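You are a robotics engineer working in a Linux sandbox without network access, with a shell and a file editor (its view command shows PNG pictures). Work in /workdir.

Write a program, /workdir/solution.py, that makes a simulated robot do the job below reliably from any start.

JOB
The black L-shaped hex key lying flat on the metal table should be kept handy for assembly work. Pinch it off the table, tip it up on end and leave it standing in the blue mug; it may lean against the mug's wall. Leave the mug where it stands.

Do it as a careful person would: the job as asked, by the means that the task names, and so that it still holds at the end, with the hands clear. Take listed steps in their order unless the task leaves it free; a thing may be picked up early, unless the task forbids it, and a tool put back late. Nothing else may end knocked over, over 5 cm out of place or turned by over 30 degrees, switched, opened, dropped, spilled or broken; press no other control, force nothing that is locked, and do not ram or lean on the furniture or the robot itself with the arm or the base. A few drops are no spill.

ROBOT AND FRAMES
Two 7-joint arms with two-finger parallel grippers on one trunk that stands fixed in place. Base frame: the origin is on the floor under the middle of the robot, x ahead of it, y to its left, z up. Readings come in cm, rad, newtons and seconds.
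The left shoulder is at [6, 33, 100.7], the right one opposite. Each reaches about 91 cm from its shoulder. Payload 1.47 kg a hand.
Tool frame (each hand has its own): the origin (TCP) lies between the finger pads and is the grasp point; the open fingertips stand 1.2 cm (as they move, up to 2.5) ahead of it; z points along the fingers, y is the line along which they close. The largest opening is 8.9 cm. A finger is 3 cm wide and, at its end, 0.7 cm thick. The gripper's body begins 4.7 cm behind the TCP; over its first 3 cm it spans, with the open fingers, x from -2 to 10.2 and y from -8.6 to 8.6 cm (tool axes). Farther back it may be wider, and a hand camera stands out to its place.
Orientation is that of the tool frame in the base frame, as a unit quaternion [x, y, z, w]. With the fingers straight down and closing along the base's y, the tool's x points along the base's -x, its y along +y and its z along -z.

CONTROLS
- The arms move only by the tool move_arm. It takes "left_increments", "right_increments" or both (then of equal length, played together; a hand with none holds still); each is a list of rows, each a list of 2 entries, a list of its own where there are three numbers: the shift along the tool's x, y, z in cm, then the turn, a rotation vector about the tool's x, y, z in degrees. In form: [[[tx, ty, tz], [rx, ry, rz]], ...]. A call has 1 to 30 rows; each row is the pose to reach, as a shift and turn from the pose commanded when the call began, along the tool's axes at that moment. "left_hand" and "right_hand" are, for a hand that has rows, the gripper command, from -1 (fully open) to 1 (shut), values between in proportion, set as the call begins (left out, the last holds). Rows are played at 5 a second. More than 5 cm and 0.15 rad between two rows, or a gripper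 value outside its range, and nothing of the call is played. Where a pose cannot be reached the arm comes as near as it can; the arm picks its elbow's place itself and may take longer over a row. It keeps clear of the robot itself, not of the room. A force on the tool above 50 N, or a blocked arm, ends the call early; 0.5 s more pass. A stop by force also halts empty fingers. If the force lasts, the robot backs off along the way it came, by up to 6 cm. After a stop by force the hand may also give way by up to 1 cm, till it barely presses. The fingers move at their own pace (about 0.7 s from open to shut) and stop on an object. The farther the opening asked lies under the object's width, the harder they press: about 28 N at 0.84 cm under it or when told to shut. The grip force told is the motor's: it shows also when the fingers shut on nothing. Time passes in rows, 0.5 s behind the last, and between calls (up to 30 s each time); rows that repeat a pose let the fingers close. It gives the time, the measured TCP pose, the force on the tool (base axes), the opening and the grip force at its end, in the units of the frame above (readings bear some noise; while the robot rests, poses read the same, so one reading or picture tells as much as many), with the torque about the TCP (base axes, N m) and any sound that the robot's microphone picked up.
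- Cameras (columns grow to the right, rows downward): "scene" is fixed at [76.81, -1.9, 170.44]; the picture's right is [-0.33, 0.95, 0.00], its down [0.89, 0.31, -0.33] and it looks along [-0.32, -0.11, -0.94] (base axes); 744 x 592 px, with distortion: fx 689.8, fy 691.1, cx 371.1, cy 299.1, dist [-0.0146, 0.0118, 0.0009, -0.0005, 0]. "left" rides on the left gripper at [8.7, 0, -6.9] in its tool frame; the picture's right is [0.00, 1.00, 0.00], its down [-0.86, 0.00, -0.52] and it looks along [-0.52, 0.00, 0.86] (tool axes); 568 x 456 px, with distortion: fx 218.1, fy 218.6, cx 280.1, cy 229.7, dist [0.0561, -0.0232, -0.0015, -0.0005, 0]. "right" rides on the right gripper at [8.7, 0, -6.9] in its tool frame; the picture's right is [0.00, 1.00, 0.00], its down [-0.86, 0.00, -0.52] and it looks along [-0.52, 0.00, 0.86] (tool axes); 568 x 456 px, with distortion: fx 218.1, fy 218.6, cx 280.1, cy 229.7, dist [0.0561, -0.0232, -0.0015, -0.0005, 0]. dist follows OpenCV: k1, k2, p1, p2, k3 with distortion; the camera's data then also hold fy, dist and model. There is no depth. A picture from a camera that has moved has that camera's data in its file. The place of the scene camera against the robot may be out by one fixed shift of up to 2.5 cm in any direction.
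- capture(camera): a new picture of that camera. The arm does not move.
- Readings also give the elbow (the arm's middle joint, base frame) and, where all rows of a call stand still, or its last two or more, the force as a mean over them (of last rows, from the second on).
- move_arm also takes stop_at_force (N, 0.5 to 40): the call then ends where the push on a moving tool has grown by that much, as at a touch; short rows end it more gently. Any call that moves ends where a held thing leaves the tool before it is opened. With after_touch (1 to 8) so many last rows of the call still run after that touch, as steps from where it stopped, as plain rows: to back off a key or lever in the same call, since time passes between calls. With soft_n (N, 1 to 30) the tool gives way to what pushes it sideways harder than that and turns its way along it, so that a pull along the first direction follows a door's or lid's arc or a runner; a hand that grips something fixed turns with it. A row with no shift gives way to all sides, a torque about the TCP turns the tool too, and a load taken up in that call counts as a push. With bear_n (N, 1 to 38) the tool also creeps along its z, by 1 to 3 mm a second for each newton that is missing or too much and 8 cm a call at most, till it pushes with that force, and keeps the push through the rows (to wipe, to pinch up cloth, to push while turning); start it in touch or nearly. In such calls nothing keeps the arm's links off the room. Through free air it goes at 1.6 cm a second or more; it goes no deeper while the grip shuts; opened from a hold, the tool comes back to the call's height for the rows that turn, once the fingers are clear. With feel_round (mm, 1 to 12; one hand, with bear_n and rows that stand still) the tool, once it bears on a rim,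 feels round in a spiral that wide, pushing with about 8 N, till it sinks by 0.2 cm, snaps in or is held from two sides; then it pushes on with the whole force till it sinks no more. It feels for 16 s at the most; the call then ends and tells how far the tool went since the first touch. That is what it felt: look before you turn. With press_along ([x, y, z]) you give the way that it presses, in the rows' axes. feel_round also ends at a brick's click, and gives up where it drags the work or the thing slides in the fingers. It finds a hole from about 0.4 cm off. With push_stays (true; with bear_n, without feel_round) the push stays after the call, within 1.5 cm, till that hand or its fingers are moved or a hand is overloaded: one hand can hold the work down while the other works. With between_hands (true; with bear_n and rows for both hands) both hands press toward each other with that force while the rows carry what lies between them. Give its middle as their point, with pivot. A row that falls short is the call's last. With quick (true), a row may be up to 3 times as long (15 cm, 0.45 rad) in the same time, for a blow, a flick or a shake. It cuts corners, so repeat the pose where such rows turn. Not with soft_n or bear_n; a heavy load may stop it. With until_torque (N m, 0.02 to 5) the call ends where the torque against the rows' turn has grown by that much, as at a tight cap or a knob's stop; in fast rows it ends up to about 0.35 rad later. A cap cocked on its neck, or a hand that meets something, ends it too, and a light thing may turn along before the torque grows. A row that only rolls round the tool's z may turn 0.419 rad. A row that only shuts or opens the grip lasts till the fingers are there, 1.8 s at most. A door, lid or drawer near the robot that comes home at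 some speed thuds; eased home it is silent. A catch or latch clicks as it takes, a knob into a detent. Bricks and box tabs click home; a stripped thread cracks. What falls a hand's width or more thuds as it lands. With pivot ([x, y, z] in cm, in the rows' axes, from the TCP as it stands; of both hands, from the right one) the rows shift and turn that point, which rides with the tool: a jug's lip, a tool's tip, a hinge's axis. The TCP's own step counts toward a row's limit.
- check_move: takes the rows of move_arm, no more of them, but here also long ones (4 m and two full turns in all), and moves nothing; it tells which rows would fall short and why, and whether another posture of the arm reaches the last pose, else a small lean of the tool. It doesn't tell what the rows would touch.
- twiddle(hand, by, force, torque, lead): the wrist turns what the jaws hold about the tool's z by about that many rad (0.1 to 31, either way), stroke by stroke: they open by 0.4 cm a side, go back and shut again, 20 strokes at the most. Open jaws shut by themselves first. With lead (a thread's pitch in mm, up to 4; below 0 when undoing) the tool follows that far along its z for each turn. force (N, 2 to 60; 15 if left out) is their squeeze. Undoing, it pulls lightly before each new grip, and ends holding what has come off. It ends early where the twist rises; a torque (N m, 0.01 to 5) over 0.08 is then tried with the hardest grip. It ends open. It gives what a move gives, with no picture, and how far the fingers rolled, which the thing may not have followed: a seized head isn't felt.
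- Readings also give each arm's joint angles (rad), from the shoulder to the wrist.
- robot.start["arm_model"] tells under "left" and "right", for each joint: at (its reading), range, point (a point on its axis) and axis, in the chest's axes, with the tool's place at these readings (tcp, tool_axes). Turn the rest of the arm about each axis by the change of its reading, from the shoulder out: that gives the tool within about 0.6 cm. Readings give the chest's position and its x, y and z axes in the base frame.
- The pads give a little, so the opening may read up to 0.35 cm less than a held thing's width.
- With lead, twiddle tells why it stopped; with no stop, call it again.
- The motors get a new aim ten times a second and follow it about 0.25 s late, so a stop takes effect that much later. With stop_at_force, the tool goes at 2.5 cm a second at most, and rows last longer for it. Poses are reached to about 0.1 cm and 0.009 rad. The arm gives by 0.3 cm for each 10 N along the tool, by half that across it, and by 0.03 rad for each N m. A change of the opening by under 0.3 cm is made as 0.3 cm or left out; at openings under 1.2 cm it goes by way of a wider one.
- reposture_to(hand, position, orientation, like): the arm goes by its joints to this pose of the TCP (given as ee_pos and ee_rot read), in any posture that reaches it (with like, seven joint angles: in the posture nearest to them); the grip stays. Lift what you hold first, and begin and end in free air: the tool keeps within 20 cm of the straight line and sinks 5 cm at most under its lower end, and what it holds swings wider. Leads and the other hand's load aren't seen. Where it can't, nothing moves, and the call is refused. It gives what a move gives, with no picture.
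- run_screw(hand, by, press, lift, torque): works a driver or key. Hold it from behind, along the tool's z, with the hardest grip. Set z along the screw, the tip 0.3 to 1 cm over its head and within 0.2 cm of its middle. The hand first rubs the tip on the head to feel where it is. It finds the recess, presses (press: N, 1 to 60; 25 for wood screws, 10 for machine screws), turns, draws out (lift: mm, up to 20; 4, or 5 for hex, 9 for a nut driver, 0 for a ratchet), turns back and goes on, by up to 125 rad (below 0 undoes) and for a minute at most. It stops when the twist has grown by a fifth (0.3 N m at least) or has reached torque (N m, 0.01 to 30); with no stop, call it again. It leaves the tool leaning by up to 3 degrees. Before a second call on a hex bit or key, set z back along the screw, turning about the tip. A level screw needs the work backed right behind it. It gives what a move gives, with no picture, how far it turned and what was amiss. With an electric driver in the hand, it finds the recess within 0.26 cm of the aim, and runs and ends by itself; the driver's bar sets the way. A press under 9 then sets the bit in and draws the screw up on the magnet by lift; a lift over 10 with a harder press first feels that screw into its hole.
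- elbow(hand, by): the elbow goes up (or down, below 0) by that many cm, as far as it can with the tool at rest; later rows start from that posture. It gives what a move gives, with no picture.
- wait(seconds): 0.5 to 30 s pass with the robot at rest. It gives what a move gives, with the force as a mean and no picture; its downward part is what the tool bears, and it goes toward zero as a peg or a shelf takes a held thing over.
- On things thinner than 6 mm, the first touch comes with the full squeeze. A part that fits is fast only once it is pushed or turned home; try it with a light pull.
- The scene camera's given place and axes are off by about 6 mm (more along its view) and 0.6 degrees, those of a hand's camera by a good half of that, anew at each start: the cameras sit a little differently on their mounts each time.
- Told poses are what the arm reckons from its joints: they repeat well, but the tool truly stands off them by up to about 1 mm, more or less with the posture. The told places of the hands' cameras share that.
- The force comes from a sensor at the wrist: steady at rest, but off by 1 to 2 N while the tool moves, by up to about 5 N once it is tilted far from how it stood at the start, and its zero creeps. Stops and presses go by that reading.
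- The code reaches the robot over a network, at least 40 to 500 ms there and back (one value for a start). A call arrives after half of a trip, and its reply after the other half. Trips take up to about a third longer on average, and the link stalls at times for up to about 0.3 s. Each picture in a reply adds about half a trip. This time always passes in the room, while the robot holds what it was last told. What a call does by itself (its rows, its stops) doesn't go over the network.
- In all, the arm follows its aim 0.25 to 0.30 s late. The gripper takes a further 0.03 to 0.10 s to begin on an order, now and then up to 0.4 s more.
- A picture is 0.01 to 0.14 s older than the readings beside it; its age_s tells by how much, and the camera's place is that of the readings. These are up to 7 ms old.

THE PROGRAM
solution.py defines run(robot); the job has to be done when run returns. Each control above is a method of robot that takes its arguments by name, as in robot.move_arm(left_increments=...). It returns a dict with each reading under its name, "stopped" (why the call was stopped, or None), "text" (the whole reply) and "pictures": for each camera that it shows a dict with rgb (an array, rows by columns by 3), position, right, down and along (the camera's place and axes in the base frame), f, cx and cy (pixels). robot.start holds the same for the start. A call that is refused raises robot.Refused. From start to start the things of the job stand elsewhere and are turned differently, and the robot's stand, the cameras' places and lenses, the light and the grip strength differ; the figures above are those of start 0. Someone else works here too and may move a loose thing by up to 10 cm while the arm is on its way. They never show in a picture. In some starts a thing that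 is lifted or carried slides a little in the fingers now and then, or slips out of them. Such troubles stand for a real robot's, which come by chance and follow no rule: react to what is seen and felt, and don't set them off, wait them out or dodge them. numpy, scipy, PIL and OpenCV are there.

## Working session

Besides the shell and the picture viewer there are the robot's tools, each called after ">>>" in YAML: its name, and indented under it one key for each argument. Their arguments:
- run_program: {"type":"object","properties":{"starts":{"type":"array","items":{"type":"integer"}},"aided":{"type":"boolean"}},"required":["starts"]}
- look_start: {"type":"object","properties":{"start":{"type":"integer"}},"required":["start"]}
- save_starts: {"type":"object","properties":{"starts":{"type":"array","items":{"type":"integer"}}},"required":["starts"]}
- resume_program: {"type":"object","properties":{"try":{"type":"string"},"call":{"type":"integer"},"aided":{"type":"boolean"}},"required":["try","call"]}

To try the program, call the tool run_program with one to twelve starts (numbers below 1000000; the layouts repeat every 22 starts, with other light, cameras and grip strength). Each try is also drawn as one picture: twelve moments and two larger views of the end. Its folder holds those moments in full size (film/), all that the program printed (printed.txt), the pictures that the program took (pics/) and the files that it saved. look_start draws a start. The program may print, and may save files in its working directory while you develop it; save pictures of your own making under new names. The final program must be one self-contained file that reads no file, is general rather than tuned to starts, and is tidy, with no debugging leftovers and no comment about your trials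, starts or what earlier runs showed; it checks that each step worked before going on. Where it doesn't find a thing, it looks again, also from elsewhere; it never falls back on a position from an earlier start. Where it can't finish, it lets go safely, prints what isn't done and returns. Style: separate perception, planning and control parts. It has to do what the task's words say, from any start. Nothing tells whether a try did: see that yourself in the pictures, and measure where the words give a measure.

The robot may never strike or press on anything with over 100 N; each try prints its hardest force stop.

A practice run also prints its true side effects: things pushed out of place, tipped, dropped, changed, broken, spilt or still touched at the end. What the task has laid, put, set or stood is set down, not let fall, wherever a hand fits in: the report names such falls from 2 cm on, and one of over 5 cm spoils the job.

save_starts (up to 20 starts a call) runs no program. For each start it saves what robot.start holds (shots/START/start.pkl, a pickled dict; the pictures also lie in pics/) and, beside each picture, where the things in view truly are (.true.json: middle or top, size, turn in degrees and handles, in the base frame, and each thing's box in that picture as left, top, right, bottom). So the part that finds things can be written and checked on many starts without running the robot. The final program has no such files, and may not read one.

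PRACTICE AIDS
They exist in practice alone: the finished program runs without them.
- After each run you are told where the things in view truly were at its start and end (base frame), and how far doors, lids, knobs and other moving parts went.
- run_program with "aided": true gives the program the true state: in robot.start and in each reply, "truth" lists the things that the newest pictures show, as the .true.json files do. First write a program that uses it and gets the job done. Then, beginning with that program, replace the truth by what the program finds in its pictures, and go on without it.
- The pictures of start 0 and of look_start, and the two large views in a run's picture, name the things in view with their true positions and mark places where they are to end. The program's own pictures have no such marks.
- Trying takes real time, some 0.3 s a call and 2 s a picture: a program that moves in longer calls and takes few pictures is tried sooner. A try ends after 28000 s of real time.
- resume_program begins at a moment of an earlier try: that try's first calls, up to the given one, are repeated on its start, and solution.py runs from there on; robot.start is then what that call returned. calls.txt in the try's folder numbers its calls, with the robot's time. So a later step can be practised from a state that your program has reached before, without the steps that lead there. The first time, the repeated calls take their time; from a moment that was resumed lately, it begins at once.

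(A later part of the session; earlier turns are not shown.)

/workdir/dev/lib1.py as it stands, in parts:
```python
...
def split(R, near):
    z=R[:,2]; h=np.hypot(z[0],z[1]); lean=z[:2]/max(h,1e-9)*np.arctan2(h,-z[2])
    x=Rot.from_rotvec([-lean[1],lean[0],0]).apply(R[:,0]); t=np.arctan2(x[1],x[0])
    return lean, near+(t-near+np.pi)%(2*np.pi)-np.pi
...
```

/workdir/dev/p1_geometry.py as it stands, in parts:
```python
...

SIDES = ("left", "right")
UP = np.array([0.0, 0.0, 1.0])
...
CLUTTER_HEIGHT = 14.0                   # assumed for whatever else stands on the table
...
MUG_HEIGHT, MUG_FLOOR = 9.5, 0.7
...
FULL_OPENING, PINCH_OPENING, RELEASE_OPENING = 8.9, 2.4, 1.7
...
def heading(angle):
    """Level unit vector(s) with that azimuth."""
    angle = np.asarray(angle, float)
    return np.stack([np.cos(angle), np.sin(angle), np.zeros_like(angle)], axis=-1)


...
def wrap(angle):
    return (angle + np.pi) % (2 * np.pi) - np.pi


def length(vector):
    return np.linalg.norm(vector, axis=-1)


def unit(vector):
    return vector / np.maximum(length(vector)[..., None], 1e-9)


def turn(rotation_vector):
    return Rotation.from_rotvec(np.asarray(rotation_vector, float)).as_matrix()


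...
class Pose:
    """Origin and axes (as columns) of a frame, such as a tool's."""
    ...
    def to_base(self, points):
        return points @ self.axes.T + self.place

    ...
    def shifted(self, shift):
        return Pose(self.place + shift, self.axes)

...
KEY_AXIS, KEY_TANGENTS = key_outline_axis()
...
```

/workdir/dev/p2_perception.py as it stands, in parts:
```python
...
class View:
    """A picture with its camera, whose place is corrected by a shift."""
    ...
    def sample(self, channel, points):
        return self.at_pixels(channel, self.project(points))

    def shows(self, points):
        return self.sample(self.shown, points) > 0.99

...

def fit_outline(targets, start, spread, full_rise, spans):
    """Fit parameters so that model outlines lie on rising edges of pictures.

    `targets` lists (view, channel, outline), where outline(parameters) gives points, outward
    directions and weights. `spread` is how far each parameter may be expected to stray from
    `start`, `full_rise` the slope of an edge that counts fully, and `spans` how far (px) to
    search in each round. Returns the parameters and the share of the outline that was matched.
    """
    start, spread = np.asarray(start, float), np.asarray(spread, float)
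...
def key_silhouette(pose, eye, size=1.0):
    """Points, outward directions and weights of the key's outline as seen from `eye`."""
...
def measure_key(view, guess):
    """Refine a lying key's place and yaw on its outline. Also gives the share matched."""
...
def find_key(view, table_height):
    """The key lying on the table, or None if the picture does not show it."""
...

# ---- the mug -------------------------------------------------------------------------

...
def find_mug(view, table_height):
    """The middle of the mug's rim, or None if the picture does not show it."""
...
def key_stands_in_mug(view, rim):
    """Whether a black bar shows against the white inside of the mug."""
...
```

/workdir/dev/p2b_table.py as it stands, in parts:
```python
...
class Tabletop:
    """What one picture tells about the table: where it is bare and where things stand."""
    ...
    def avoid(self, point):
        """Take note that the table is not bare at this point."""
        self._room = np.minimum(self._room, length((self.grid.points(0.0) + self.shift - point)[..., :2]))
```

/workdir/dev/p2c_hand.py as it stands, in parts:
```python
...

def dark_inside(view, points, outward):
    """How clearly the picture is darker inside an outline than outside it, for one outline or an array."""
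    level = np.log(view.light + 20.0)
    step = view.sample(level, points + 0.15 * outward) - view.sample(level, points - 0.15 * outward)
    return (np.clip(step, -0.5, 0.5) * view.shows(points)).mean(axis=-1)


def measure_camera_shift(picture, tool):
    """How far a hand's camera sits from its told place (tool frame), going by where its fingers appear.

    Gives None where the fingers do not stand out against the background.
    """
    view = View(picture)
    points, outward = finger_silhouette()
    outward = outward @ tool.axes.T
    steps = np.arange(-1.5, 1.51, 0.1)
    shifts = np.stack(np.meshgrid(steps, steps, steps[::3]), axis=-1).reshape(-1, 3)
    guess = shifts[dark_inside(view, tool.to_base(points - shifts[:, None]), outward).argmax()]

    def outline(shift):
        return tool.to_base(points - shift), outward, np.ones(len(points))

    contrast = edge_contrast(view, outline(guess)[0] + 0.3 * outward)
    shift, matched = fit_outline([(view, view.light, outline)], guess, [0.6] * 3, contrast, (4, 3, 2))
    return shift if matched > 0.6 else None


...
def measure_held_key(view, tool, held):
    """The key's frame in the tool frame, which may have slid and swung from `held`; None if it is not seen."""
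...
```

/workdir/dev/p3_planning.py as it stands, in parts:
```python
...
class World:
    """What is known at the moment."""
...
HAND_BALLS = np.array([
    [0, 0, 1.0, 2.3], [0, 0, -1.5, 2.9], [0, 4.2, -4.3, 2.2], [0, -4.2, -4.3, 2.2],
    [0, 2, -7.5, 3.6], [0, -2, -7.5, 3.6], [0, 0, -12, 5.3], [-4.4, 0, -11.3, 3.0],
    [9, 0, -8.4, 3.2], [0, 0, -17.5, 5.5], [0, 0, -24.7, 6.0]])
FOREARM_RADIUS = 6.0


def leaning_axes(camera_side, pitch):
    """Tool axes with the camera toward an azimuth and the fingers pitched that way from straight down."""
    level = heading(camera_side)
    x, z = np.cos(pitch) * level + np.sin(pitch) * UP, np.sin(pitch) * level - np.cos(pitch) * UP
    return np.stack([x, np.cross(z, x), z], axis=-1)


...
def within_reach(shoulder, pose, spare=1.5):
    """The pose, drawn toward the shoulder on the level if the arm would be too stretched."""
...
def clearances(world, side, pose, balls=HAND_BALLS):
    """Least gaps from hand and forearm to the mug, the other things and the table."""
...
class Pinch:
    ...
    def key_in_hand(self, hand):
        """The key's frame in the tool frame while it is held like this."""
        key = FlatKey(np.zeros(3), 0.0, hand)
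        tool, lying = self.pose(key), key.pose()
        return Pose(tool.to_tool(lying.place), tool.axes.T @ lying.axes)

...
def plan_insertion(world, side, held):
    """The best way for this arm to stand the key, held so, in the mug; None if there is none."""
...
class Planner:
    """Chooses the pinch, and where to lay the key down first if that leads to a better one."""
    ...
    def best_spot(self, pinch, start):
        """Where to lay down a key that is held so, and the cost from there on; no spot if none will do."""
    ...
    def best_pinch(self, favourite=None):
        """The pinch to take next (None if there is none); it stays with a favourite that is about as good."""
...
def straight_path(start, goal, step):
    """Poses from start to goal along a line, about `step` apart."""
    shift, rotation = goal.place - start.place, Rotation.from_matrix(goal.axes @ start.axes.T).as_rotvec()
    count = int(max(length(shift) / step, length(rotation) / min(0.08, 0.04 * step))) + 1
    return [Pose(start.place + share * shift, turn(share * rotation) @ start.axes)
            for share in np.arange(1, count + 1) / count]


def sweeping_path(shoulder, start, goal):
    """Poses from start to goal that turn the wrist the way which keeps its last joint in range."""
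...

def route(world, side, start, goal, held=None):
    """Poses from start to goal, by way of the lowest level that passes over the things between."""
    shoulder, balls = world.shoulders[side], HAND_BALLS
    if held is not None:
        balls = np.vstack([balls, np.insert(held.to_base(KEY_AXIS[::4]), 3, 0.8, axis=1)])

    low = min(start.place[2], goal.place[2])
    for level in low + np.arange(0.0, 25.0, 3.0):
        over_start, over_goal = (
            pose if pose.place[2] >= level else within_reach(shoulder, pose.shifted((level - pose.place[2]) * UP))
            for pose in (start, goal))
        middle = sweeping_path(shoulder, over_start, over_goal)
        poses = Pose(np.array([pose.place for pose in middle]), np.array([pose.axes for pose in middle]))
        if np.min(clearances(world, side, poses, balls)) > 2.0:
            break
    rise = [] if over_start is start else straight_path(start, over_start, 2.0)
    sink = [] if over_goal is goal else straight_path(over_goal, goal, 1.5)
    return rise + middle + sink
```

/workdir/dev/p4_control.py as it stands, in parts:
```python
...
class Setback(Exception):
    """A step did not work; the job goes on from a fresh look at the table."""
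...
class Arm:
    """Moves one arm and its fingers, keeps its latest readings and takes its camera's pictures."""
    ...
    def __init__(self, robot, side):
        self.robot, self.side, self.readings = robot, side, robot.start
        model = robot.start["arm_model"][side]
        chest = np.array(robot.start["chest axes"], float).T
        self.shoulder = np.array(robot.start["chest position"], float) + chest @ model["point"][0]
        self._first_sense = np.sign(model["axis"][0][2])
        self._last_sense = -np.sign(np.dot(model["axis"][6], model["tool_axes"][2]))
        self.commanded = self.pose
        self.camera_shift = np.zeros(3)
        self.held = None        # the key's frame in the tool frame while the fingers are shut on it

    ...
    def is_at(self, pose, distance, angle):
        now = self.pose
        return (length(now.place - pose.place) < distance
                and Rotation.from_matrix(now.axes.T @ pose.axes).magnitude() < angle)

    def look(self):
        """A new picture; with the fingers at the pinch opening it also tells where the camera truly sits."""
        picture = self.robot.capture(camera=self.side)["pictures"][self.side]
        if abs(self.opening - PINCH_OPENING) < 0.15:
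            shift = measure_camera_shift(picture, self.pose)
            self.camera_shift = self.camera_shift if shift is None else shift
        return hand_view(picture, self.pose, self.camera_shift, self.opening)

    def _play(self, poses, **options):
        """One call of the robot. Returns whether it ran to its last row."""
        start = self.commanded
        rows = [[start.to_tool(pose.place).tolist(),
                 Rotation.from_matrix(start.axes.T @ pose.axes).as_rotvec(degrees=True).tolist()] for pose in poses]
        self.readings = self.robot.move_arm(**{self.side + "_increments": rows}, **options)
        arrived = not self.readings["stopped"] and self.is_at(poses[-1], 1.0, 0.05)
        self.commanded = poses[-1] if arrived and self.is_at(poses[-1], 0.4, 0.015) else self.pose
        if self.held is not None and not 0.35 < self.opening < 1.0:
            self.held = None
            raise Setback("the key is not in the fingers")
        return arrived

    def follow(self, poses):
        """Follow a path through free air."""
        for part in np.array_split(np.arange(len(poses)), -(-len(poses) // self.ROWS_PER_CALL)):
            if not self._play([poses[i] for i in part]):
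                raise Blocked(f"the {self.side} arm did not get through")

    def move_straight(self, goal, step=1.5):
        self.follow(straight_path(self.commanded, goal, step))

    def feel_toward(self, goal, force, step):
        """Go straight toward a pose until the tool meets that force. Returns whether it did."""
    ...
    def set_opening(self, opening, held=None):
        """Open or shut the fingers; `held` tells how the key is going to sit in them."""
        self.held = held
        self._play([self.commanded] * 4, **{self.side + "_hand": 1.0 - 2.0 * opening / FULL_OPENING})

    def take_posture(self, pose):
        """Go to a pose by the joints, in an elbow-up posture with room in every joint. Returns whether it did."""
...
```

```bash
cd /workdir/dev; python3 - <<'EOF'
p=open('p4_control.py').read()
p=p.replace("        self.commanded = self.pose\n        self.camera_shift","        self.camera_shift")
p=p.replace("        start = self.commanded\n","        start = self.pose\n")
p=p.replace('''        arrived = not self.readings["stopped"] and self.is_at(poses[-1], 1.0, 0.05)
        self.commanded = poses[-1] if arrived and self.is_at(poses[-1], 0.4, 0.015) else self.pose
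''','')
p=p.replace("        return arrived\n",'''        return not self.readings["stopped"] and self.is_at(poses[-1], 0.9, 0.04)\n''')
p=p.replace("        self.commanded = self.pose\n","")
p=p.replace("self.commanded","self.pose")
open('p4_control.py','w').write(p)

p=open('p2_perception.py').read()
p=p.replace('''def fit_outline(targets''','''def dark_inside(view, points, outward):
    """How clearly the picture is darker inside an outline than outside it, for one outline or an array."""
    level = np.log(view.light + 20.0)
    step = view.sample(level, points + 0.15 * outward) - view.sample(level, points - 0.15 * outward)
    return (np.clip(step, -0.5, 0.5) * view.shows(points)).mean(axis=-1)


def fit_outline(targets''')
p=p.replace('''# ---- the mug ---''','''def track_key(view, guess):
    """The key at about the place guessed, even if partly hidden; None if it is not there."""
    points, outward, _ = key_silhouette(guess.pose(), view.place)
    steps = np.arange(-1.5, 1.51, 0.1)
    shifts = np.stack(np.meshgrid(steps, steps, [0.0]), axis=-1).reshape(-1, 3)
    score = dark_inside(view, points + shifts[:, None], outward) - 0.01 * length(shifts)
    key, matched = measure_key(view, replace(guess, middle=guess.middle + shifts[score.argmax()]))
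    return key if score.max() > 0.12 and matched > 0.7 else None


# ---- the mug ---''')
open('p2_perception.py','w').write(p)
p=open('p2c_hand.py').read()
a=p.index('def dark_inside'); b=p.index('def measure_camera_shift')
open('p2c_hand.py','w').write(p[:a]+p[b:])

p=open('p3_planning.py').read()
a=p.index('def route(')
p=p[:a]+'''def raised(shoulder, pose, level):
    """The pose with its TCP lifted to that level, as far out as the arm then reaches."""
    return pose if pose.place[2] >= level else within_reach(shoulder, pose.shifted((level - pose.place[2]) * UP))


def route(world, side, start, goal, held=None):
    """Poses from start to goal, by way of the lowest level that clears the things, wherever the mug may be."""
    shoulder, balls = world.shoulders[side], HAND_BALLS
    if held is not None:
        balls = np.vstack([balls, np.insert(held.to_base(KEY_AXIS[::4]), 3, 0.8, axis=1)])
    low = min(start.place[2], goal.place[2])
    for level in low + np.arange(0.0, 28.0, 2.0):
        over_start, over_goal = raised(shoulder, start, level), raised(shoulder, goal, level)
        middle = sweeping_path(shoulder, over_start, over_goal)
        poses = Pose(np.array([pose.place for pose in middle]), np.array([pose.axes for pose in middle]))
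        _, to_clutter, to_table = clearances(world, side, poses, balls)
        if to_clutter.min() > 2.0 and to_table.min() > MUG_HEIGHT + 1.0:
            break
    rise = [] if over_start is start else straight_path(start, over_start, 2.0)
    sink = [] if over_goal is goal else straight_path(over_goal, goal, 1.5)
    return rise + middle + sink


def hover_pose(shoulder, pose, back=0.0):
    """High over a pinch, and drawn back from it so far that the fingers leave the view free."""
    return within_reach(shoulder, pose.shifted(HOVER * UP - back * unit(pose.axes[:, 0] * [1, 1, 0])))


def rest_pose(shoulder):
    """Beside the table and out of the scene camera's way."""
    outward = np.sign(shoulder[1])
    return Pose(shoulder + 40.0 * heading(0.6 * outward) + 15.0 * UP, leaning_axes(-0.3 * outward, 0.0))


def search_poses(world, side):
    """Poses from which a hand's camera overlooks its half of the table."""
    shoulder = world.shoulders[side]
    return [Pose((shoulder + 58.0 * heading(angle)) * [1, 1, 0] + (world.table_height + 24.0) * UP,
                 leaning_axes(angle, 0.75)) for angle in (0.0, -0.45 * np.sign(shoulder[1]))]


def steeper_view(shoulder, pose):
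    """A little above a pose over the mug, with the hand more upright so that its camera looks down."""
    return within_reach(shoulder, Pose(pose.place + 3.0 * UP, pose.axes @ turn([0.0, 0.4, 0.0])))


'''
p=p.replace("FOREARM_RADIUS = 6.0\n","FOREARM_RADIUS = 6.0\nHOVER = 14.0                # height of the fingertips over the table before they come down\n")
open('p3_planning.py','w').write(p)
EOF
cat > p5_job.py <<'EOF'
class Job:
    """The steps of the job; each makes sure that it worked, and raises a Setback if not."""

    def __init__(self, robot):
        self.robot = robot
        self.arms = {side: Arm(robot, side) for side in SIDES}
        self.world = World({side: arm.shoulder for side, arm in self.arms.items()})
        self.scene_shift = np.zeros(3)      # of the scene camera, learnt from the hands' cameras
        self.pinch = None                   # the one in use
        self.failed = []                    # pinches that ended in a setback, once for each time

    def planner(self):
        return Planner(self.world, {pinch for pinch in self.failed if self.failed.count(pinch) >= 3})

    # ---- getting about ---------------------------------------------------------------

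    def travel(self, arm, goal):
        arm.follow(route(self.world, arm.side, arm.pose, goal, arm.held))

    def stow(self, arm):
        """Take an empty hand out of the way: by the joints from high up, else along a planned path."""
        rest = rest_pose(arm.shoulder)
        if arm.is_at(rest, 1.5, 0.1):
            return
        level = self.world.table_height + CLUTTER_HEIGHT + 9.0
        if arm.pose.place[2] < level:
            try:
                return self.travel(arm, rest)
            except Blocked:
                arm.feel_toward(raised(arm.shoulder, arm.pose, level), 10.0, 0.5)
        if not arm.take_posture(rest):
            self.travel(arm, rest)

    @staticmethod
    def lower(arm, pose, margin, force):
        """Lower the hand till it touches something; the last stretch goes gently. Returns its height over `pose`."""
        if not arm.feel_toward(pose.shifted(margin * UP), 4.0, 0.5):
            for _ in range(3):          # an early stop may be noise, so it has to come again
                touched = arm.feel_toward(pose.shifted(-1.0 * UP), force, 0.12)
                if not touched or arm.pose.place[2] - pose.place[2] < 0.7 * margin:
                    break
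        return arm.pose.place[2] - pose.place[2]

    # ---- looking ---------------------------------------------------------------------

    def scene_view(self):
        return View(self.robot.capture(camera="scene")["pictures"]["scene"], self.scene_shift)

    def viewpoints(self, scene):
        """Views of the table, one after the other: the scene camera's, then those of each hand."""
        yield scene
        yield self.scene_view()
        for arm in self.arms.values():
            self.stow(self.arms[SIDES[arm.side == "left"]])
            for pose in search_poses(self.world, arm.side):
                self.travel(arm, pose)
                yield arm.look()

    def survey(self):
        """Find the mug and the key and map the table. Returns whether the key already stands in the mug."""
        world, key, rim = self.world, None, None
        for arm in self.arms.values():
            self.stow(arm)
            arm.set_opening(PINCH_OPENING)
        scene = self.scene_view()
        for view in self.viewpoints(scene):
            key, seen = key or find_key(view, world.table_height), find_mug(view, world.table_height)
            rim = rim if seen is None else seen
            if key is None and seen is not None and key_stands_in_mug(view, seen):
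                return True
            if key is not None and rim is not None:
                world.key, world.rim, world.table = key, rim, Tabletop(scene, key, rim)
                return False
        raise Setback("the mug is not to be seen" if rim is None else "the key is not to be seen")

    def update_mug(self, view):
        """Take the mug's place from this view if it shows the mug near where it was. Returns whether it did."""
        rim = find_mug(view, self.world.table_height)
        if rim is None or length(rim - self.world.rim) > 15.0:
            return False
        self.world.rim = rim
        return True

    def update_key(self, view):
        """Take the key's place from a hand's view; if it has not moved, that also corrects the scene camera."""
        world, key = self.world, find_key(view, self.world.table_height)
        if key is None:
            raise Setback("the key is no longer where it was seen")
        shift = (key.middle - world.key.middle) * [1, 1, 0]
        if not self.scene_shift.any() and length(shift) < 4.0 and abs(wrap(key.yaw - world.key.yaw)) < 0.04:
            self.scene_shift = world.table.shift = shift
            world.rim = world.rim + shift
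        world.key = key

    # ---- the steps -------------------------------------------------------------------

    def approach(self):
        """Choose a pinch and bring that hand over the key, again until the view from there bears the choice out."""
        self.pinch = None
        for _ in range(5):
            former, self.pinch = self.pinch, self.planner().best_pinch(self.pinch)
            if self.pinch is None:
                raise Setback("neither hand can get at the key and take it to the mug")
            arm = self.arms[self.pinch.side]
            goal = hover_pose(arm.shoulder, self.pinch.pose(self.world.key), back=7.0)
            if former is not None and arm.is_at(goal, 5.0, 0.3):
                return arm
            self.stow(self.arms[SIDES[arm.side == "left"]])
            self.travel(arm, goal)
            view = arm.look()
            self.update_key(view)
            if not self.update_mug(view):
                self.update_mug(self.scene_view())
        raise Setback("the key does not stay in one place")

    def pinch_key(self, arm):
        """Set the fingertips on the table astride the key, shut them and lift it."""
        world, pinch = self.world, self.pinch
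        self.travel(arm, hover_pose(arm.shoulder, pinch.pose(world.key)))
        if arm.feel_toward(pinch.pose(world.key).shifted(2.5 * UP), 4.0, 0.5):
            raise Setback("something is in the way of the hand")
        key = track_key(arm.look(), world.key)
        if key is None:
            raise Setback("the key is not under the fingers")
        world.key, pose = key, pinch.pose(key)
        arm.move_straight(pose.shifted(2.0 * UP), 0.5)
        height = self.lower(arm, pose, 0.7, 2.0)
        world.table_height += height
        if abs(height) > 0.45:
            raise Setback("the fingers did not meet the table where it was expected")
        arm.set_opening(0.0, held=pinch.key_in_hand(key.hand))
        arm.move_straight(arm.pose.shifted(3.0 * UP), 0.6)
        if pinch.at_tip:
            held = measure_held_key(arm.look(), arm.pose, arm.held)
            if held is None:
                raise Setback("the key does not sit in the fingers as it should")
            arm.held = held

    def lay_down(self, arm):
        """Lay the key on the table where it is easiest to go on from."""
        world = self.world
        for _ in range(3):
            spot = self.planner().best_spot(self.pinch, arm.pose.place)[0] or world.key
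            pose = self.pinch.pose(spot)
            self.travel(arm, hover_pose(arm.shoulder, pose))
            former = world.rim
            if (self.update_mug(arm.look()) or self.update_mug(self.scene_view())) and length(world.rim - former) > 3.0:
                continue
            if abs(self.lower(arm, pose, 0.7, 2.5)) < 0.6:
                arm.set_opening(PINCH_OPENING)
                arm.move_straight(hover_pose(arm.shoulder, pose))
                world.key = spot
                return
            world.table.avoid(spot.middle)
        raise Setback("there is no free spot for the key")

    def bring_to_mug(self, arm):
        """Tip the key up and hang it just over the mug's opening, as the hand's camera sees them both."""
        world, height = self.world, 2.5
        for _ in range(6):
            insertion = plan_insertion(world, arm.side, arm.held)
            if insertion is None:
                raise Setback("this hand cannot reach the mug with the key held so")
            if height == 0.0 and arm.is_at(insertion.gate, 0.5, 0.05):
                return insertion
            if arm.is_at(insertion.gate, 6.0, 0.3):
                height = 0.0
                arm.move_straight(insertion.gate, 0.8)
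            else:
                height = 2.5
                self.travel(arm, within_reach(arm.shoulder, insertion.gate.shifted(height * UP), 0.5))
            view = arm.look()
            arm.held = measure_held_key(view, arm.pose, arm.held) or arm.held
            if not self.update_mug(view):
                height = 2.5
                self.travel(arm, steeper_view(arm.shoulder, arm.pose))
                if not (self.update_mug(arm.look()) or self.update_mug(self.scene_view())):
                    raise Setback("the mug is no longer where it was seen")
        raise Setback("the key could not be lined up with the mug")

    def stand_in_mug(self, arm):
        """Lower the key onto the mug's floor, let go, draw back and see that it stands there."""
        for _ in range(3):
            insertion = self.bring_to_mug(arm)
            if self.lower(arm, insertion.seated, 2.2, 1.5) < 2.2:
                break
            arm.move_straight(insertion.gate, 0.8)
        else:
            raise Setback("the key does not go down into the mug")
        arm.set_opening(RELEASE_OPENING)
        arm.move_straight(arm.pose.shifted(-4.0 * arm.pose.axes[:, 2]), 0.6)
        arm.move_straight(steeper_view(arm.shoulder, arm.pose.shifted(5.0 * UP)))
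        view = arm.look()
        if not (self.update_mug(view) and key_stands_in_mug(view, self.world.rim)):
            raise Setback("the key is not to be seen in the mug")

    def attempt(self):
        """One go at the whole job, from whatever state the last one left."""
        for arm in self.arms.values():
            if arm.held is not None:
                self.lay_down(arm)
        if self.survey():
            return
        for _ in range(4):
            arm = self.approach()
            self.pinch_key(arm)
            if self.pinch.at_tip:
                return self.stand_in_mug(arm)
            self.lay_down(arm)
        raise Setback("the key does not get within reach of the mug")

    def clear_hands(self):
        """Leave the key on the table if it is still held, and take both hands away."""
        for arm in self.arms.values():
            try:
                if arm.held is not None:
                    self.lay_down(arm)
                self.stow(arm)
            except (Setback, self.robot.Refused) as trouble:
                print(f"The {arm.side} hand could not be cleared away: {trouble}.")


def run(robot):
    job = Job(robot)
    for _ in range(ATTEMPTS):
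        try:
            job.attempt()
            print("The hex key stands in the mug.")
            break
        except (Setback, robot.Refused) as trouble:
            print(f"Setback: {trouble}.")
            job.failed.append(job.pinch)
    else:
        print("Not done: the hex key does not stand in the mug.")
    job.clear_hands()
EOF
sed -i 's/^SIDES = ("left", "right")$/ATTEMPTS = 10\nSIDES = ("left", "right")/' p1_geometry.py
cat > p9_debug.py <<'EOF'


# ---------------- development logging ----------------
import pickle as _pk, functools as _ft
_run=run
def _fmt(v): return np.array2string(np.asarray(v,float),precision=1,suppress_small=True,separator=',')
class _Proxy:
    def __init__(s,r): s.r=r; s.start=r.start; s.Refused=r.Refused; s.log=[]; s.last=r.start; s.truth=r.start.get('truth')
    def __getattr__(s,n):
        def f(**k):
            o=getattr(s.r,n)(**k)
            if o.get('truth'): s.truth=o['truth']
            if 'time' in o: s.last=o
            side=k.get('hand') or k.get('camera') or ('left' if 'left_increments' in k else 'right')
            t=''
            for x in o.get('truth') or []:
                if 'hex' in x['name']: t+=' KEY %s y%s t%s z%s'%(x['centre'],x['yaw'],x['tilt'],x['foot_top_z'])
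                if x['name']=='mug' and 'top' in x: t+=' MUG %s'%x['top'][:2]
            if n=='capture':
                s.log.append(dict(cam=side,pic=o['pictures'][side],last={a:b for a,b in s.last.items() if a!='pictures'},truth=o.get('truth')))
                print('      pic',len(s.log)-1,side,t)
            else:
                print('      %.0f %s %s n%d f%s -> %s w%.2f F%s q%s %s%s'%(o['time'],n[:4],side[0],len(k.get(side+'_increments',[])),k.get('stop_at_force',''),_fmt(o[side+'_ee_pos']),o[side+'_grip_width'],_fmt(o[side+'_wrist_force']),_fmt(o[side+'_joint angles']),(o['stopped'] or '')[:90],t)+(' SOUND '+o['text'][o['text'].find('sound'):][:80] if 'sound' in o['text'] else ''))
            return o
        return f
def _show(o):
    if isinstance(o,FlatKey): return 'key(%s,%.0f,%d)'%(_fmt(o.middle),np.degrees(o.yaw),o.hand)
    if isinstance(o,Pose): return 'pose(%s x%s y%s)'%(np.round(o.place,2),np.round(o.axes[:,0],2),np.round(o.axes[:,1],2))
    if isinstance(o,Pinch): return '%s(%.1f,%.1f,f%.0f,p%.0f)'%(o.side,o.along,o.across,np.degrees(o.facing),np.degrees(o.pitch))
    if isinstance(o,Insertion): return 'ins(%s %s z%s c%.1f)'%(_fmt(o.gate.place),_fmt(o.seated.place),np.round(o.seated.axes[:,2],2),o.cost)
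    if isinstance(o,tuple): return ' '.join(_show(x) for x in o)
    if isinstance(o,(np.ndarray,float)): return str(np.round(o,2))
    return str(o) if isinstance(o,(bool,np.bool_,type(None))) else ''
def _wrap(f,name,before=False):
    @_ft.wraps(f)
    def g(*a,**k):
        if before: print(' >',name)
        o=f(*a,**k)
        if not before: print('   ',name,_show(o))
        return o
    return g
for _n in 'spot_key measure_key spot_mug measure_mug track_key measure_camera_shift measure_held_key key_stands_in_mug'.split(): globals()[_n]=_wrap(globals()[_n],_n)
for _n in 'survey approach pinch_key lay_down bring_to_mug stand_in_mug clear_hands'.split(): setattr(Job,_n,_wrap(getattr(Job,_n),_n,True))
Planner.best_pinch=_wrap(Planner.best_pinch,'best_pinch'); Job.lower=staticmethod(_wrap(Job.lower,'lower'))
def run(robot):
    P=_Proxy(robot)
    try: _run(P)
    finally: _pk.dump(P.log,open('log.pkl','wb'))
EOF
cat > build.sh <<'EOF'
#!/bin/sh
cd /workdir/dev
cat p1_geometry.py p2_perception.py p2b_table.py p2c_hand.py p3_planning.py p4_control.py p5_job.py > final.py
if [ "$1" = final ]; then cp final.py ../solution.py; else cat final.py p9_debug.py > ../solution.py; fi
python3 -c "exec(open('/workdir/solution.py').read())"; python3 -m pyflakes final.py 2>/dev/null; wc -l final.py
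EOF
chmod +x build.sh; ./build.sh; python3 - <<'EOF'
exec(open('/workdir/dev/final.py').read())
# sign check for steeper_view: tool leaning outward (+x), camera down
ax=leaning_axes(np.pi,-0.73); print(ax.round(2)); print((ax@turn([0,0.4,0])).round(2))
EOF
```

```text
1185 final.py
[[-0.75  0.    0.67]
 [ 0.    1.   -0.  ]
 [-0.67  0.   -0.75]]
[[-0.95  0.    0.32]
 [ 0.    1.   -0.  ]
 [-0.32  0.   -0.95]]
```

>>> run_program:
  starts: [0,1,2,3]
  aided: true

```text
start 0: the program ran to its end; ended at 103 s after 46 calls; force stops 0; side effects: none; picture: runs/006_start0/film.png
truly, at the start (base frame, cm): large hex key middle [71.3, 0.8, 85.3], turned -32.0 degrees; mug top [61.6, -28.6, 85.7], turned 76.0 degrees; mug middle [62.0, -26.9, 89.7], turned 76.0 degrees
truly, at the end (base frame, cm): large hex key middle [62.4, -30.0, 90.4], turned 154.0 degrees; mug top [61.6, -28.6, 85.7], turned 76.0 degrees; mug middle [62.0, -26.9, 89.7], turned 76.0 degrees
 KEY [65.2, -16.4, 101.0] y15.0 t72 z[96.4, 105.6] MUG [61.6, -28.6]
      76 move l n15 f -> [ 61.3,-26.8,107.3] w0.71 F[ 0.6,-0.4, 0.2] q[ 1. , 0.7,-0.3, 1.1, 0.5, 0.6, 2.6]  KEY [61.5, -29.5, 103.6] y54.0 t88 z[98.7, 108.5] MUG [61.6, -28.6]
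      pic 9 left  KEY [61.5, -29.5, 103.6] y54.0 t88 z[98.7, 108.5] MUG [61.6, -28.6]
    measure_held_key pose([-2.54 -0.08  1.27] x[0.76 0.01 0.65] y[ 0.03 -1.   -0.01])
    spot_mug [ 61.5  -28.5   94.36] 
    measure_mug [ 61.69 -28.47  94.36] 0.58
      79 move l n4 f -> [ 61.1,-26.8,104.7] w0.71 F[ 0.5,-0.2,-0.1] q[ 1. , 0.7,-0.2, 1.1, 0.5, 0.5, 2.5]  KEY [61.3, -29.5, 100.9] y61.0 t88 z[96.1, 105.8] MUG [61.6, -28.6]
      pic 10 left  KEY [61.3, -29.4, 100.9] y61.0 t88 z[96.1, 105.8] MUG [61.6, -28.6]
    measure_held_key pose([-2.54 -0.08  1.27] x[0.76 0.01 0.65] y[ 0.03 -1.   -0.01])
    spot_mug [ 61.5  -28.5   94.36] 
    measure_mug [ 61.69 -28.54  94.36] 0.48
      84 move l n17 f4.0 -> [ 61.7,-27.8, 96.8] w0.71 F[ 0.2,-0.1,-0.1] q[ 1. , 0.9,-0.3, 1. , 0.5, 0.6, 2.6]  KEY [61.7, -30.0, 92.8] y98.0 t80 z[87.9, 97.6] MUG [61.6, -28.6]
      89 move l n20 f1.5 -> [ 61.8,-27.9, 94.5] w0.71 F[ 0.3,-0.4, 0.9] q[ 1. , 0.9,-0.3, 1. , 0.5, 0.6, 2.6] stopped in row 20 (left hand): the force on the tool changed by as much as was asked; the  KEY [61.7, -30.1, 90.5] y98.0 t80 z[85.6, 95.3] MUG [61.6, -28.6]
    lower -0.06
      91 move l n4 f -> [ 61.8,-27.9, 94.5] w1.67 F[ 0.3,-0.1, 0.3] q[ 1. , 0.9,-0.3, 1. , 0.5, 0.6, 2.6]  KEY [62.4, -30.0, 90.4] y150.0 t83 z[85.5, 95.4] MUG [61.6, -28.6]
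      93 move l n7 f -> [ 60.3,-25.7, 97.5] w1.67 F[ 0.1,-0.1, 0.2] q[ 1. , 0.8,-0.3, 1.2, 0.5, 0.5, 2.6]  KEY [62.4, -30.0, 90.4] y154.0 t84 z[85.5, 95.4] MUG [61.6, -28.6]
      95 move l n8 f -> [ 54.9,-19.9,105.6] w1.67 F[ 0. ,-0.2, 0.3] q[ 1. , 0.8,-0.4, 0.8, 0.3, 1.3, 2.8]  KEY [62.4, -30.0, 90.4] y154.0 t84 z[85.5, 95.4] MUG [61.6, -28.6]
      pic 11 left  KEY [62.4, -30.0, 90.4] y154.0 t84 z[85.5, 95.4] MUG [61.6, -28.6]
    spot_mug [ 61.75 -28.5   94.36] 
    measure_mug [ 61.52 -28.47  94.36] 0.66
    key_stands_in_mug True
The hex key stands in the mug.
 > clear_hands
      99 move l n17 f -> [ 46.7, 19.7,110.9] w1.67 F[-0.1,-0.5, 0. ] q[ 0.9,-0.3,-0.5, 1.9,-0.1, 1.3, 1.2]  KEY [62.4, -30.0, 90.4] y154.0 t84 z[85.5, 95.4] MUG [61.6, -28.6]
      103 move l n16 f -> [ 38.8, 55.5,115.8] w1.67 F[ 0.1,-0.4, 0.1] q[ 1. ,-0.7,-1. , 1.7,-0.6, 1.9,-0.3]  KEY [62.4, -30.0, 90.4] y154.0 t84 z[85.5, 95.4] MUG [61.6, -28.6]

start 1: the program ran to its end; ended at 269 s after 120 calls; force stops 0; side effects: none; picture: runs/006_start1/film.png
truly, at the start (base frame, cm): large hex key middle [69.6, 34.1, 85.3], turned -94.0 degrees; mug top [87.0, 2.5, 85.7], turned -84.0 degrees
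truly, at the end (base frame, cm): large hex key middle [86.6, 3.0, 89.8], turned -56.0 degrees; mug top [87.0, 2.5, 85.7], turned -84.0 degrees
truly, parts that move: cabinet latch turns from 0 (shut) to 90 (open) degrees: -0 at the start, -0 to -0 on the way, -0 at the end; near organiser front clip turns from 0 (shut) to 75 (open) degrees: 0 at the start, 0 to 0 on the way, 0 at the end; near organiser lid turns from 0 (shut) to 105 (open) degrees: -0 at the start, -0 to -0 on the way, -0 at the end; control cabinet door turns from 0 (shut) to 115 (open) degrees: 0 at the start, 0 to 0 on the way, 0 at the end
87.2, 1.4, 101.1] y39.0 t92 z[96.2, 106.0] MUG [87.0, 2.5]
    measure_held_key pose([-2.16 -0.06  1.74] x[0.82 0.01 0.57] y[ 0.01 -1.    0.  ])
    spot_mug [86.5   3.   94.29] 
    measure_mug [86.77  2.82 94.29] 0.36
      244 move l n17 f4.0 -> [86.5, 3.4,96.8] w0.68 F[1. ,1.6,0.1] q[0.2,1. ,0.2,0.9,0. ,0.4,2.8]  KEY [87.8, 1.1, 92.8] y101.0 t85 z[87.9, 97.7] MUG [87.0, 2.5]
      249 move l n20 f1.5 -> [86.6, 3.5,94.6] w0.68 F[1.2,1.5,1.2] q[0.2,1. ,0.2,0.9,0. ,0.3,2.8]  KEY [87.9, 1.1, 90.6] y104.0 t85 z[85.7, 95.5] MUG [87.0, 2.5]
      250 move l n6 f1.5 -> [86.5, 3.5,94.6] w0.68 F[1.3,1.8,1.2] q[0.2,1. ,0.2,1. ,0. ,0.3,2.8] stopped in row 2 (left hand): the force on the tool changed by as much as was asked; the c KEY [87.8, 1.1, 90.6] y105.0 t85 z[85.7, 95.4] MUG [87.0, 2.5]
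    lower -0.09
      252 move l n4 f -> [86.5, 3.4,94.6] w1.68 F[1.1,1.5,0.2] q[0.2,1. ,0.2,0.9,0. ,0.3,2.8]  KEY [88.0, 1.1, 90.5] y-120.0 t91 z[85.7, 95.3] MUG [87.0, 2.5]
      254 move l n7 f -> [83.8, 4.8,97.2] w1.68 F[1.1,1.6,0.1] q[0.2,0.8,0.2,1.2,0. ,0.3,2.8]  KEY [86.6, 3.0, 89.8] y-56.0 t119 z[85.5, 94.1] MUG [87.0, 2.5]
      256 move l n7 f -> [ 78. ,  7. ,105.2] w1.68 F[0.2,0.8,0.7] q[ 0.3, 0.8, 0.1, 0.9,-0. , 1.1, 2.9]  KEY [86.6, 3.0, 89.8] y-56.0 t119 z[85.5, 94.1] MUG [87.0, 2.5]
      pic 31 left  KEY [86.6, 3.0, 89.8] y-56.0 t119 z[85.5, 94.1] MUG [87.0, 2.5]
    spot_mug [86.25  2.5  94.29] 
    measure_mug [86.57  2.82 94.29] 0.48
    key_stands_in_mug False
Setback: the key is not to be seen in the mug.
 > survey
      261 move l n20 f -> [ 57.6, 32.1,110.7] w1.68 F[0.2,0.2,0.1] q[-0.1,-0. , 0.1, 1.7, 0.1, 1.2, 1. ]  KEY [86.6, 3.0, 89.8] y-56.0 t119 z[85.5, 94.1] MUG [87.0, 2.5]
      266 move l n19 f -> [ 39. , 55.6,115.8] w1.68 F[ 0.2,-0.1, 0.3] q[-0.2,-0.2,-0.3, 1.7,-0.1, 1.6,-0.8]  KEY [86.6, 3.0, 89.8] y-56.0 t119 z[85.5, 94.1] MUG [87.0, 2.5]
      267 move l n4 f -> [ 39.1, 55.6,115.8] w2.41 F[ 0.1,-0.3, 0.2] q[-0.2,-0.2,-0.3, 1.7,-0.1, 1.6,-0.8]  KEY [86.6, 3.0, 89.8] y-56.0 t119 z[85.5, 94.1] MUG [87.0, 2.5]
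      269 move r n4 f -> [ 39. ,-55.6,115.7] w2.37 F[0. ,0. ,0.2] q[-0.6,-0.2,-0. , 1.7,-0. , 1.6,-0.9]  KEY [86.6, 3.0, 89.8] y-56.0 t119 z[85.5, 94.1] MUG [87.0, 2.5]
      pic 32 scene  KEY [86.6, 3.0, 89.8] y-56.0 t119 z[85.5, 94.1] MUG [87.0, 2.5]
    spot_key key([92.2,16.2,85.1],168,-1) 
    spot_mug [86.75  2.5  94.29] 
    measure_mug [86.86  2.36 94.29] 0.83
    key_stands_in_mug True
The hex key stands in the mug.
 > clear_hands

start 2: the program ran to its end; ended at 72 s after 31 calls; force stops 0; side effects: none; picture: runs/006_start2/film.png
truly, at the start (base frame, cm): large hex key middle [66.7, -8.8, 85.3], turned 48.0 degrees; mug top [70.5, -26.4, 85.7], turned 48.0 degrees
truly, at the end (base frame, cm): large hex key middle [71.0, -26.5, 90.2], turned -136.0 degrees; mug top [70.5, -26.4, 85.7], turned 48.0 degrees
truly, parts that move: browning dial turns from 0 (shut) to 240 (open) degrees: 0 at the start, 0 to 0 on the way, 0 at the end; waffle iron lid turns from 0 (shut) to 100 (open) degrees: -0 at the start, -0 to -0 on the way, -0 at the end
Y [71.5, -21.2, 101.6] y-55.0 t66 z[96.8, 106.3] MUG [70.5, -26.4]
      46 move r n16 f -> [ 69.9,-26.4,107.2] w0.71 F[-0.5, 0. ,-0.4] q[ 0.1, 0.3,-0.1, 1.6, 0.5, 1. , 2.4]  KEY [71.6, -26.5, 103.2] y-161.0 t70 z[98.5, 107.9] MUG [70.5, -26.4]
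      pic 4 right  KEY [71.6, -26.5, 103.2] y-161.0 t70 z[98.5, 107.9] MUG [70.5, -26.4]
    measure_held_key pose([-2.96  0.05  0.87] x[0.75 0.02 0.66] y[ 0.18 -0.97 -0.18])
    spot_mug [ 70.25 -26.5   94.46] 
    measure_mug [ 70.47 -26.33  94.46] 0.72
      49 move r n4 f -> [ 69.9,-26.3,104.3] w0.71 F[-0.1, 0.1,-0.1] q[ 0.1, 0.3,-0.1, 1.6, 0.4, 0.9, 2.4]  KEY [71.6, -26.6, 100.4] y-157.0 t68 z[95.7, 105.0] MUG [70.5, -26.4]
      pic 5 right  KEY [71.6, -26.6, 100.4] y-157.0 t68 z[95.7, 105.0] MUG [70.5, -26.4]
    measure_held_key pose([-3.02  0.07  0.87] x[0.76 0.02 0.65] y[ 0.06 -1.   -0.03])
    spot_mug [ 70.5  -26.5   94.46] 
    measure_mug [ 70.46 -26.29  94.46] 0.55
      54 move r n17 f4.0 -> [ 69.9,-26.3, 96.3] w0.71 F[0.,0.,0.] q[ 0.1, 0.3,-0.1, 1.8, 0.5, 0.7, 2.2]  KEY [71.6, -26.4, 92.3] y-158.0 t69 z[87.7, 97.0] MUG [70.5, -26.4]
      58 move r n20 f1.5 -> [ 69.9,-26.3, 94.2] w0.71 F[0.2,0.4,0.5] q[ 0.1, 0.4,-0.1, 1.8, 0.6, 0.7, 2.2] stopped in row 20 (right hand): the force on the tool changed by as much as was asked; the KEY [71.6, -26.5, 90.2] y-157.0 t68 z[85.6, 94.9] MUG [70.5, -26.4]
    lower 0.12
      60 move r n4 f -> [ 69.9,-26.3, 94.2] w1.68 F[-0.1, 0.1, 0.4] q[ 0.1, 0.4,-0.1, 1.8, 0.6, 0.7, 2.2]  KEY [71.0, -26.5, 90.2] y-136.0 t74 z[85.3, 95.2] MUG [70.5, -26.4]
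      62 move r n7 f -> [ 68.4,-27.6, 97.6] w1.68 F[-0.1,-0.2,-0.1] q[ 0.1, 0.3,-0.1, 1.8, 0.5, 0.7, 2.2]  KEY [71.0, -26.5, 90.2] y-136.0 t74 z[85.3, 95.2] MUG [70.5, -26.4]
      64 move r n7 f -> [ 68.4,-27.7,105.6] w1.68 F[ 0.3,-0.1,-0.1] q[ 0.1, 0.5,-0.2, 1.1, 0.2, 1.5, 2.5]  KEY [71.0, -26.5, 90.2] y-136.0 t74 z[85.3, 95.2] MUG [70.5, -26.4]
      pic 6 right  KEY [71.0, -26.5, 90.2] y-136.0 t74 z[85.3, 95.2] MUG [70.5, -26.4]
    spot_mug [ 70.5  -26.5   94.46] 
    measure_mug [ 70.5  -26.31  94.46] 0.61
    key_stands_in_mug True
The hex key stands in the mug.
 > clear_hands
      68 move r n18 f -> [ 53.1,-42.3,110.9] w1.68 F[0.5,0.2,0.2] q[-0.1, 0. ,-0.2, 1.6, 0.1, 1.5, 0.8]  KEY [71.0, -26.5, 90.2] y-136.0 t74 z[85.3, 95.2] MUG [70.5, -26.4]
      72 move r n17 f -> [ 39. ,-55.5,115.7] w1.68 F[0.5,0.3,0.2] q[-0.1,-0.2,-0.4, 1.7,-0.1, 1.6,-0.8]  KEY [71.0, -26.5, 90.2] y-136.0 t74 z[85.3, 95.2] MUG [70.5, -26.4]

start 3: the program ran to its end; ended at 105 s after 36 calls; force stops 0; side effects: none; picture: runs/006_start3/film.png
truly, at the start (base frame, cm): large hex key middle [67.7, -14.6, 85.3], turned 77.0 degrees; mug top [68.4, -50.1, 85.7], turned 24.0 degrees; mug middle [70.0, -49.4, 89.7], turned 24.0 degrees; front pull cord middle [83.7, -42.6, 86.1]
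truly, at the end (base frame, cm): large hex key middle [68.8, -50.4, 90.3], turned -165.0 degrees; mug top [68.4, -50.1, 85.7], turned 24.0 degrees; mug middle [70.0, -49.4, 89.7], turned 24.0 degrees
truly, parts that move: waffle iron lid turns from 0 (shut) to 100 (open) degrees: -0 at the start, -0 to -0 on the way, -0 at the end; browning dial turns from 0 (shut) to 240 (open) degrees: 0 at the start, 0 to 0 on the way, 0 at the end
     69 move r n16 f -> [ 68. ,-45. ,106.4] w0.72 F[-0.8, 0.4,-0.5] q[-0.2, 0.3,-0.1, 1.5, 0.5, 1.1, 1.7]  KEY [70.3, -45.3, 102.1] y-108.0 t72 z[97.3, 106.9] MUG [68.4, -50.1]
      73 move r n15 f -> [ 67.9,-50.1,107.8] w0.72 F[-0.2,-0.1,-0.8] q[-0.2, 0.3,-0.2, 1.5, 0.5, 1.1, 2.4]  KEY [69.3, -50.8, 103.2] y176.0 t72 z[98.4, 107.9] MUG [68.4, -50.1]
      pic 5 right  KEY [69.3, -50.8, 103.2] y176.0 t72 z[98.5, 108.0] MUG [68.4, -50.1]
    measure_held_key None
    spot_mug [ 68.25 -50.25  94.44] 
    measure_mug [ 68.41 -50.12  94.44] 0.75
      76 move r n4 f -> [ 67.8,-49.9,105.4] w0.72 F[-0.8, 0. ,-0.3] q[-0.2, 0.3,-0.2, 1.6, 0.5, 1. , 2.4]  KEY [69.3, -50.6, 100.7] y177.0 t72 z[95.9, 105.5] MUG [68.4, -50.1]
      pic 6 right  KEY [69.3, -50.7, 100.7] y177.0 t72 z[96.0, 105.5] MUG [68.4, -50.1]
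    measure_held_key None
    spot_mug [ 68.25 -50.    94.44] 
    measure_mug [ 68.46 -50.11  94.44] 0.85
      82 move r n17 f4.0 -> [ 67.9,-50. , 97.2] w0.72 F[-0.5, 0.2,-0.4] q[-0.2, 0.4,-0.2, 1.7, 0.6, 0.8, 2.3]  KEY [69.3, -50.6, 92.5] y177.0 t73 z[87.7, 97.3] MUG [68.4, -50.1]
      87 move r n20 f1.5 -> [ 67.9,-49.9, 95. ] w0.72 F[-0.4, 0.4, 0.2] q[-0.2, 0.4,-0.2, 1.7, 0.6, 0.8, 2.2] stopped in row 20 (right hand): the force on the tool changed by as much as was asked; the KEY [69.3, -50.6, 90.4] y178.0 t72 z[85.6, 95.1] MUG [68.4, -50.1]
    lower 0.09
      89 move r n4 f -> [ 67.9,-49.9, 95. ] w1.68 F[-0.8, 0.1,-0.2] q[-0.2, 0.4,-0.2, 1.7, 0.6, 0.8, 2.2]  KEY [68.8, -50.4, 90.3] y-165.0 t77 z[85.3, 95.3] MUG [68.4, -50.1]
      91 move r n7 f -> [ 66.2,-50.7, 98.6] w1.68 F[-0.6, 0.3, 0.2] q[-0.2, 0.3,-0.2, 1.7, 0.5, 0.8, 2.2]  KEY [68.8, -50.4, 90.3] y-165.0 t77 z[85.3, 95.3] MUG [68.4, -50.1]
      94 move r n7 f -> [ 66.2,-50.7,106.6] w1.68 F[-0.3, 0. ,-0.1] q[-0.2, 0.6,-0.3, 0.9, 0.3, 1.6, 2.5]  KEY [68.8, -50.4, 90.3] y-165.0 t77 z[85.3, 95.3] MUG [68.4, -50.1]
      pic 7 right  KEY [68.8, -50.4, 90.3] y-165.0 t77 z[85.3, 95.3] MUG [68.4, -50.1]
    spot_mug [ 68.25 -50.    94.44] 
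    measure_mug [ 68.46 -50.11  94.44] 0.8
    key_stands_in_mug True
The hex key stands in the mug.
 > clear_hands
      100 move r n20 f -> [ 52.6,-53.1,111.1] w1.68 F[-0.1, 0.3,-0.2] q[-0.3, 0.1,-0.1, 1.5, 0.1, 1.5, 0.9]  KEY [68.8, -50.4, 90.3] y-165.0 t77 z[85.3, 95.3] MUG [68.4, -50.1]
      105 move r n20 f -> [ 39. ,-55.6,115.8] w1.68 F[-0.2, 0.4,-0.2] q[-0.3,-0.2,-0.2, 1.7,-0.1, 1.6,-0.8]  KEY [68.8, -50.4, 90.3] y-165.0 t77 z[85.3, 95.3] MUG [68.4, -50.1]
```

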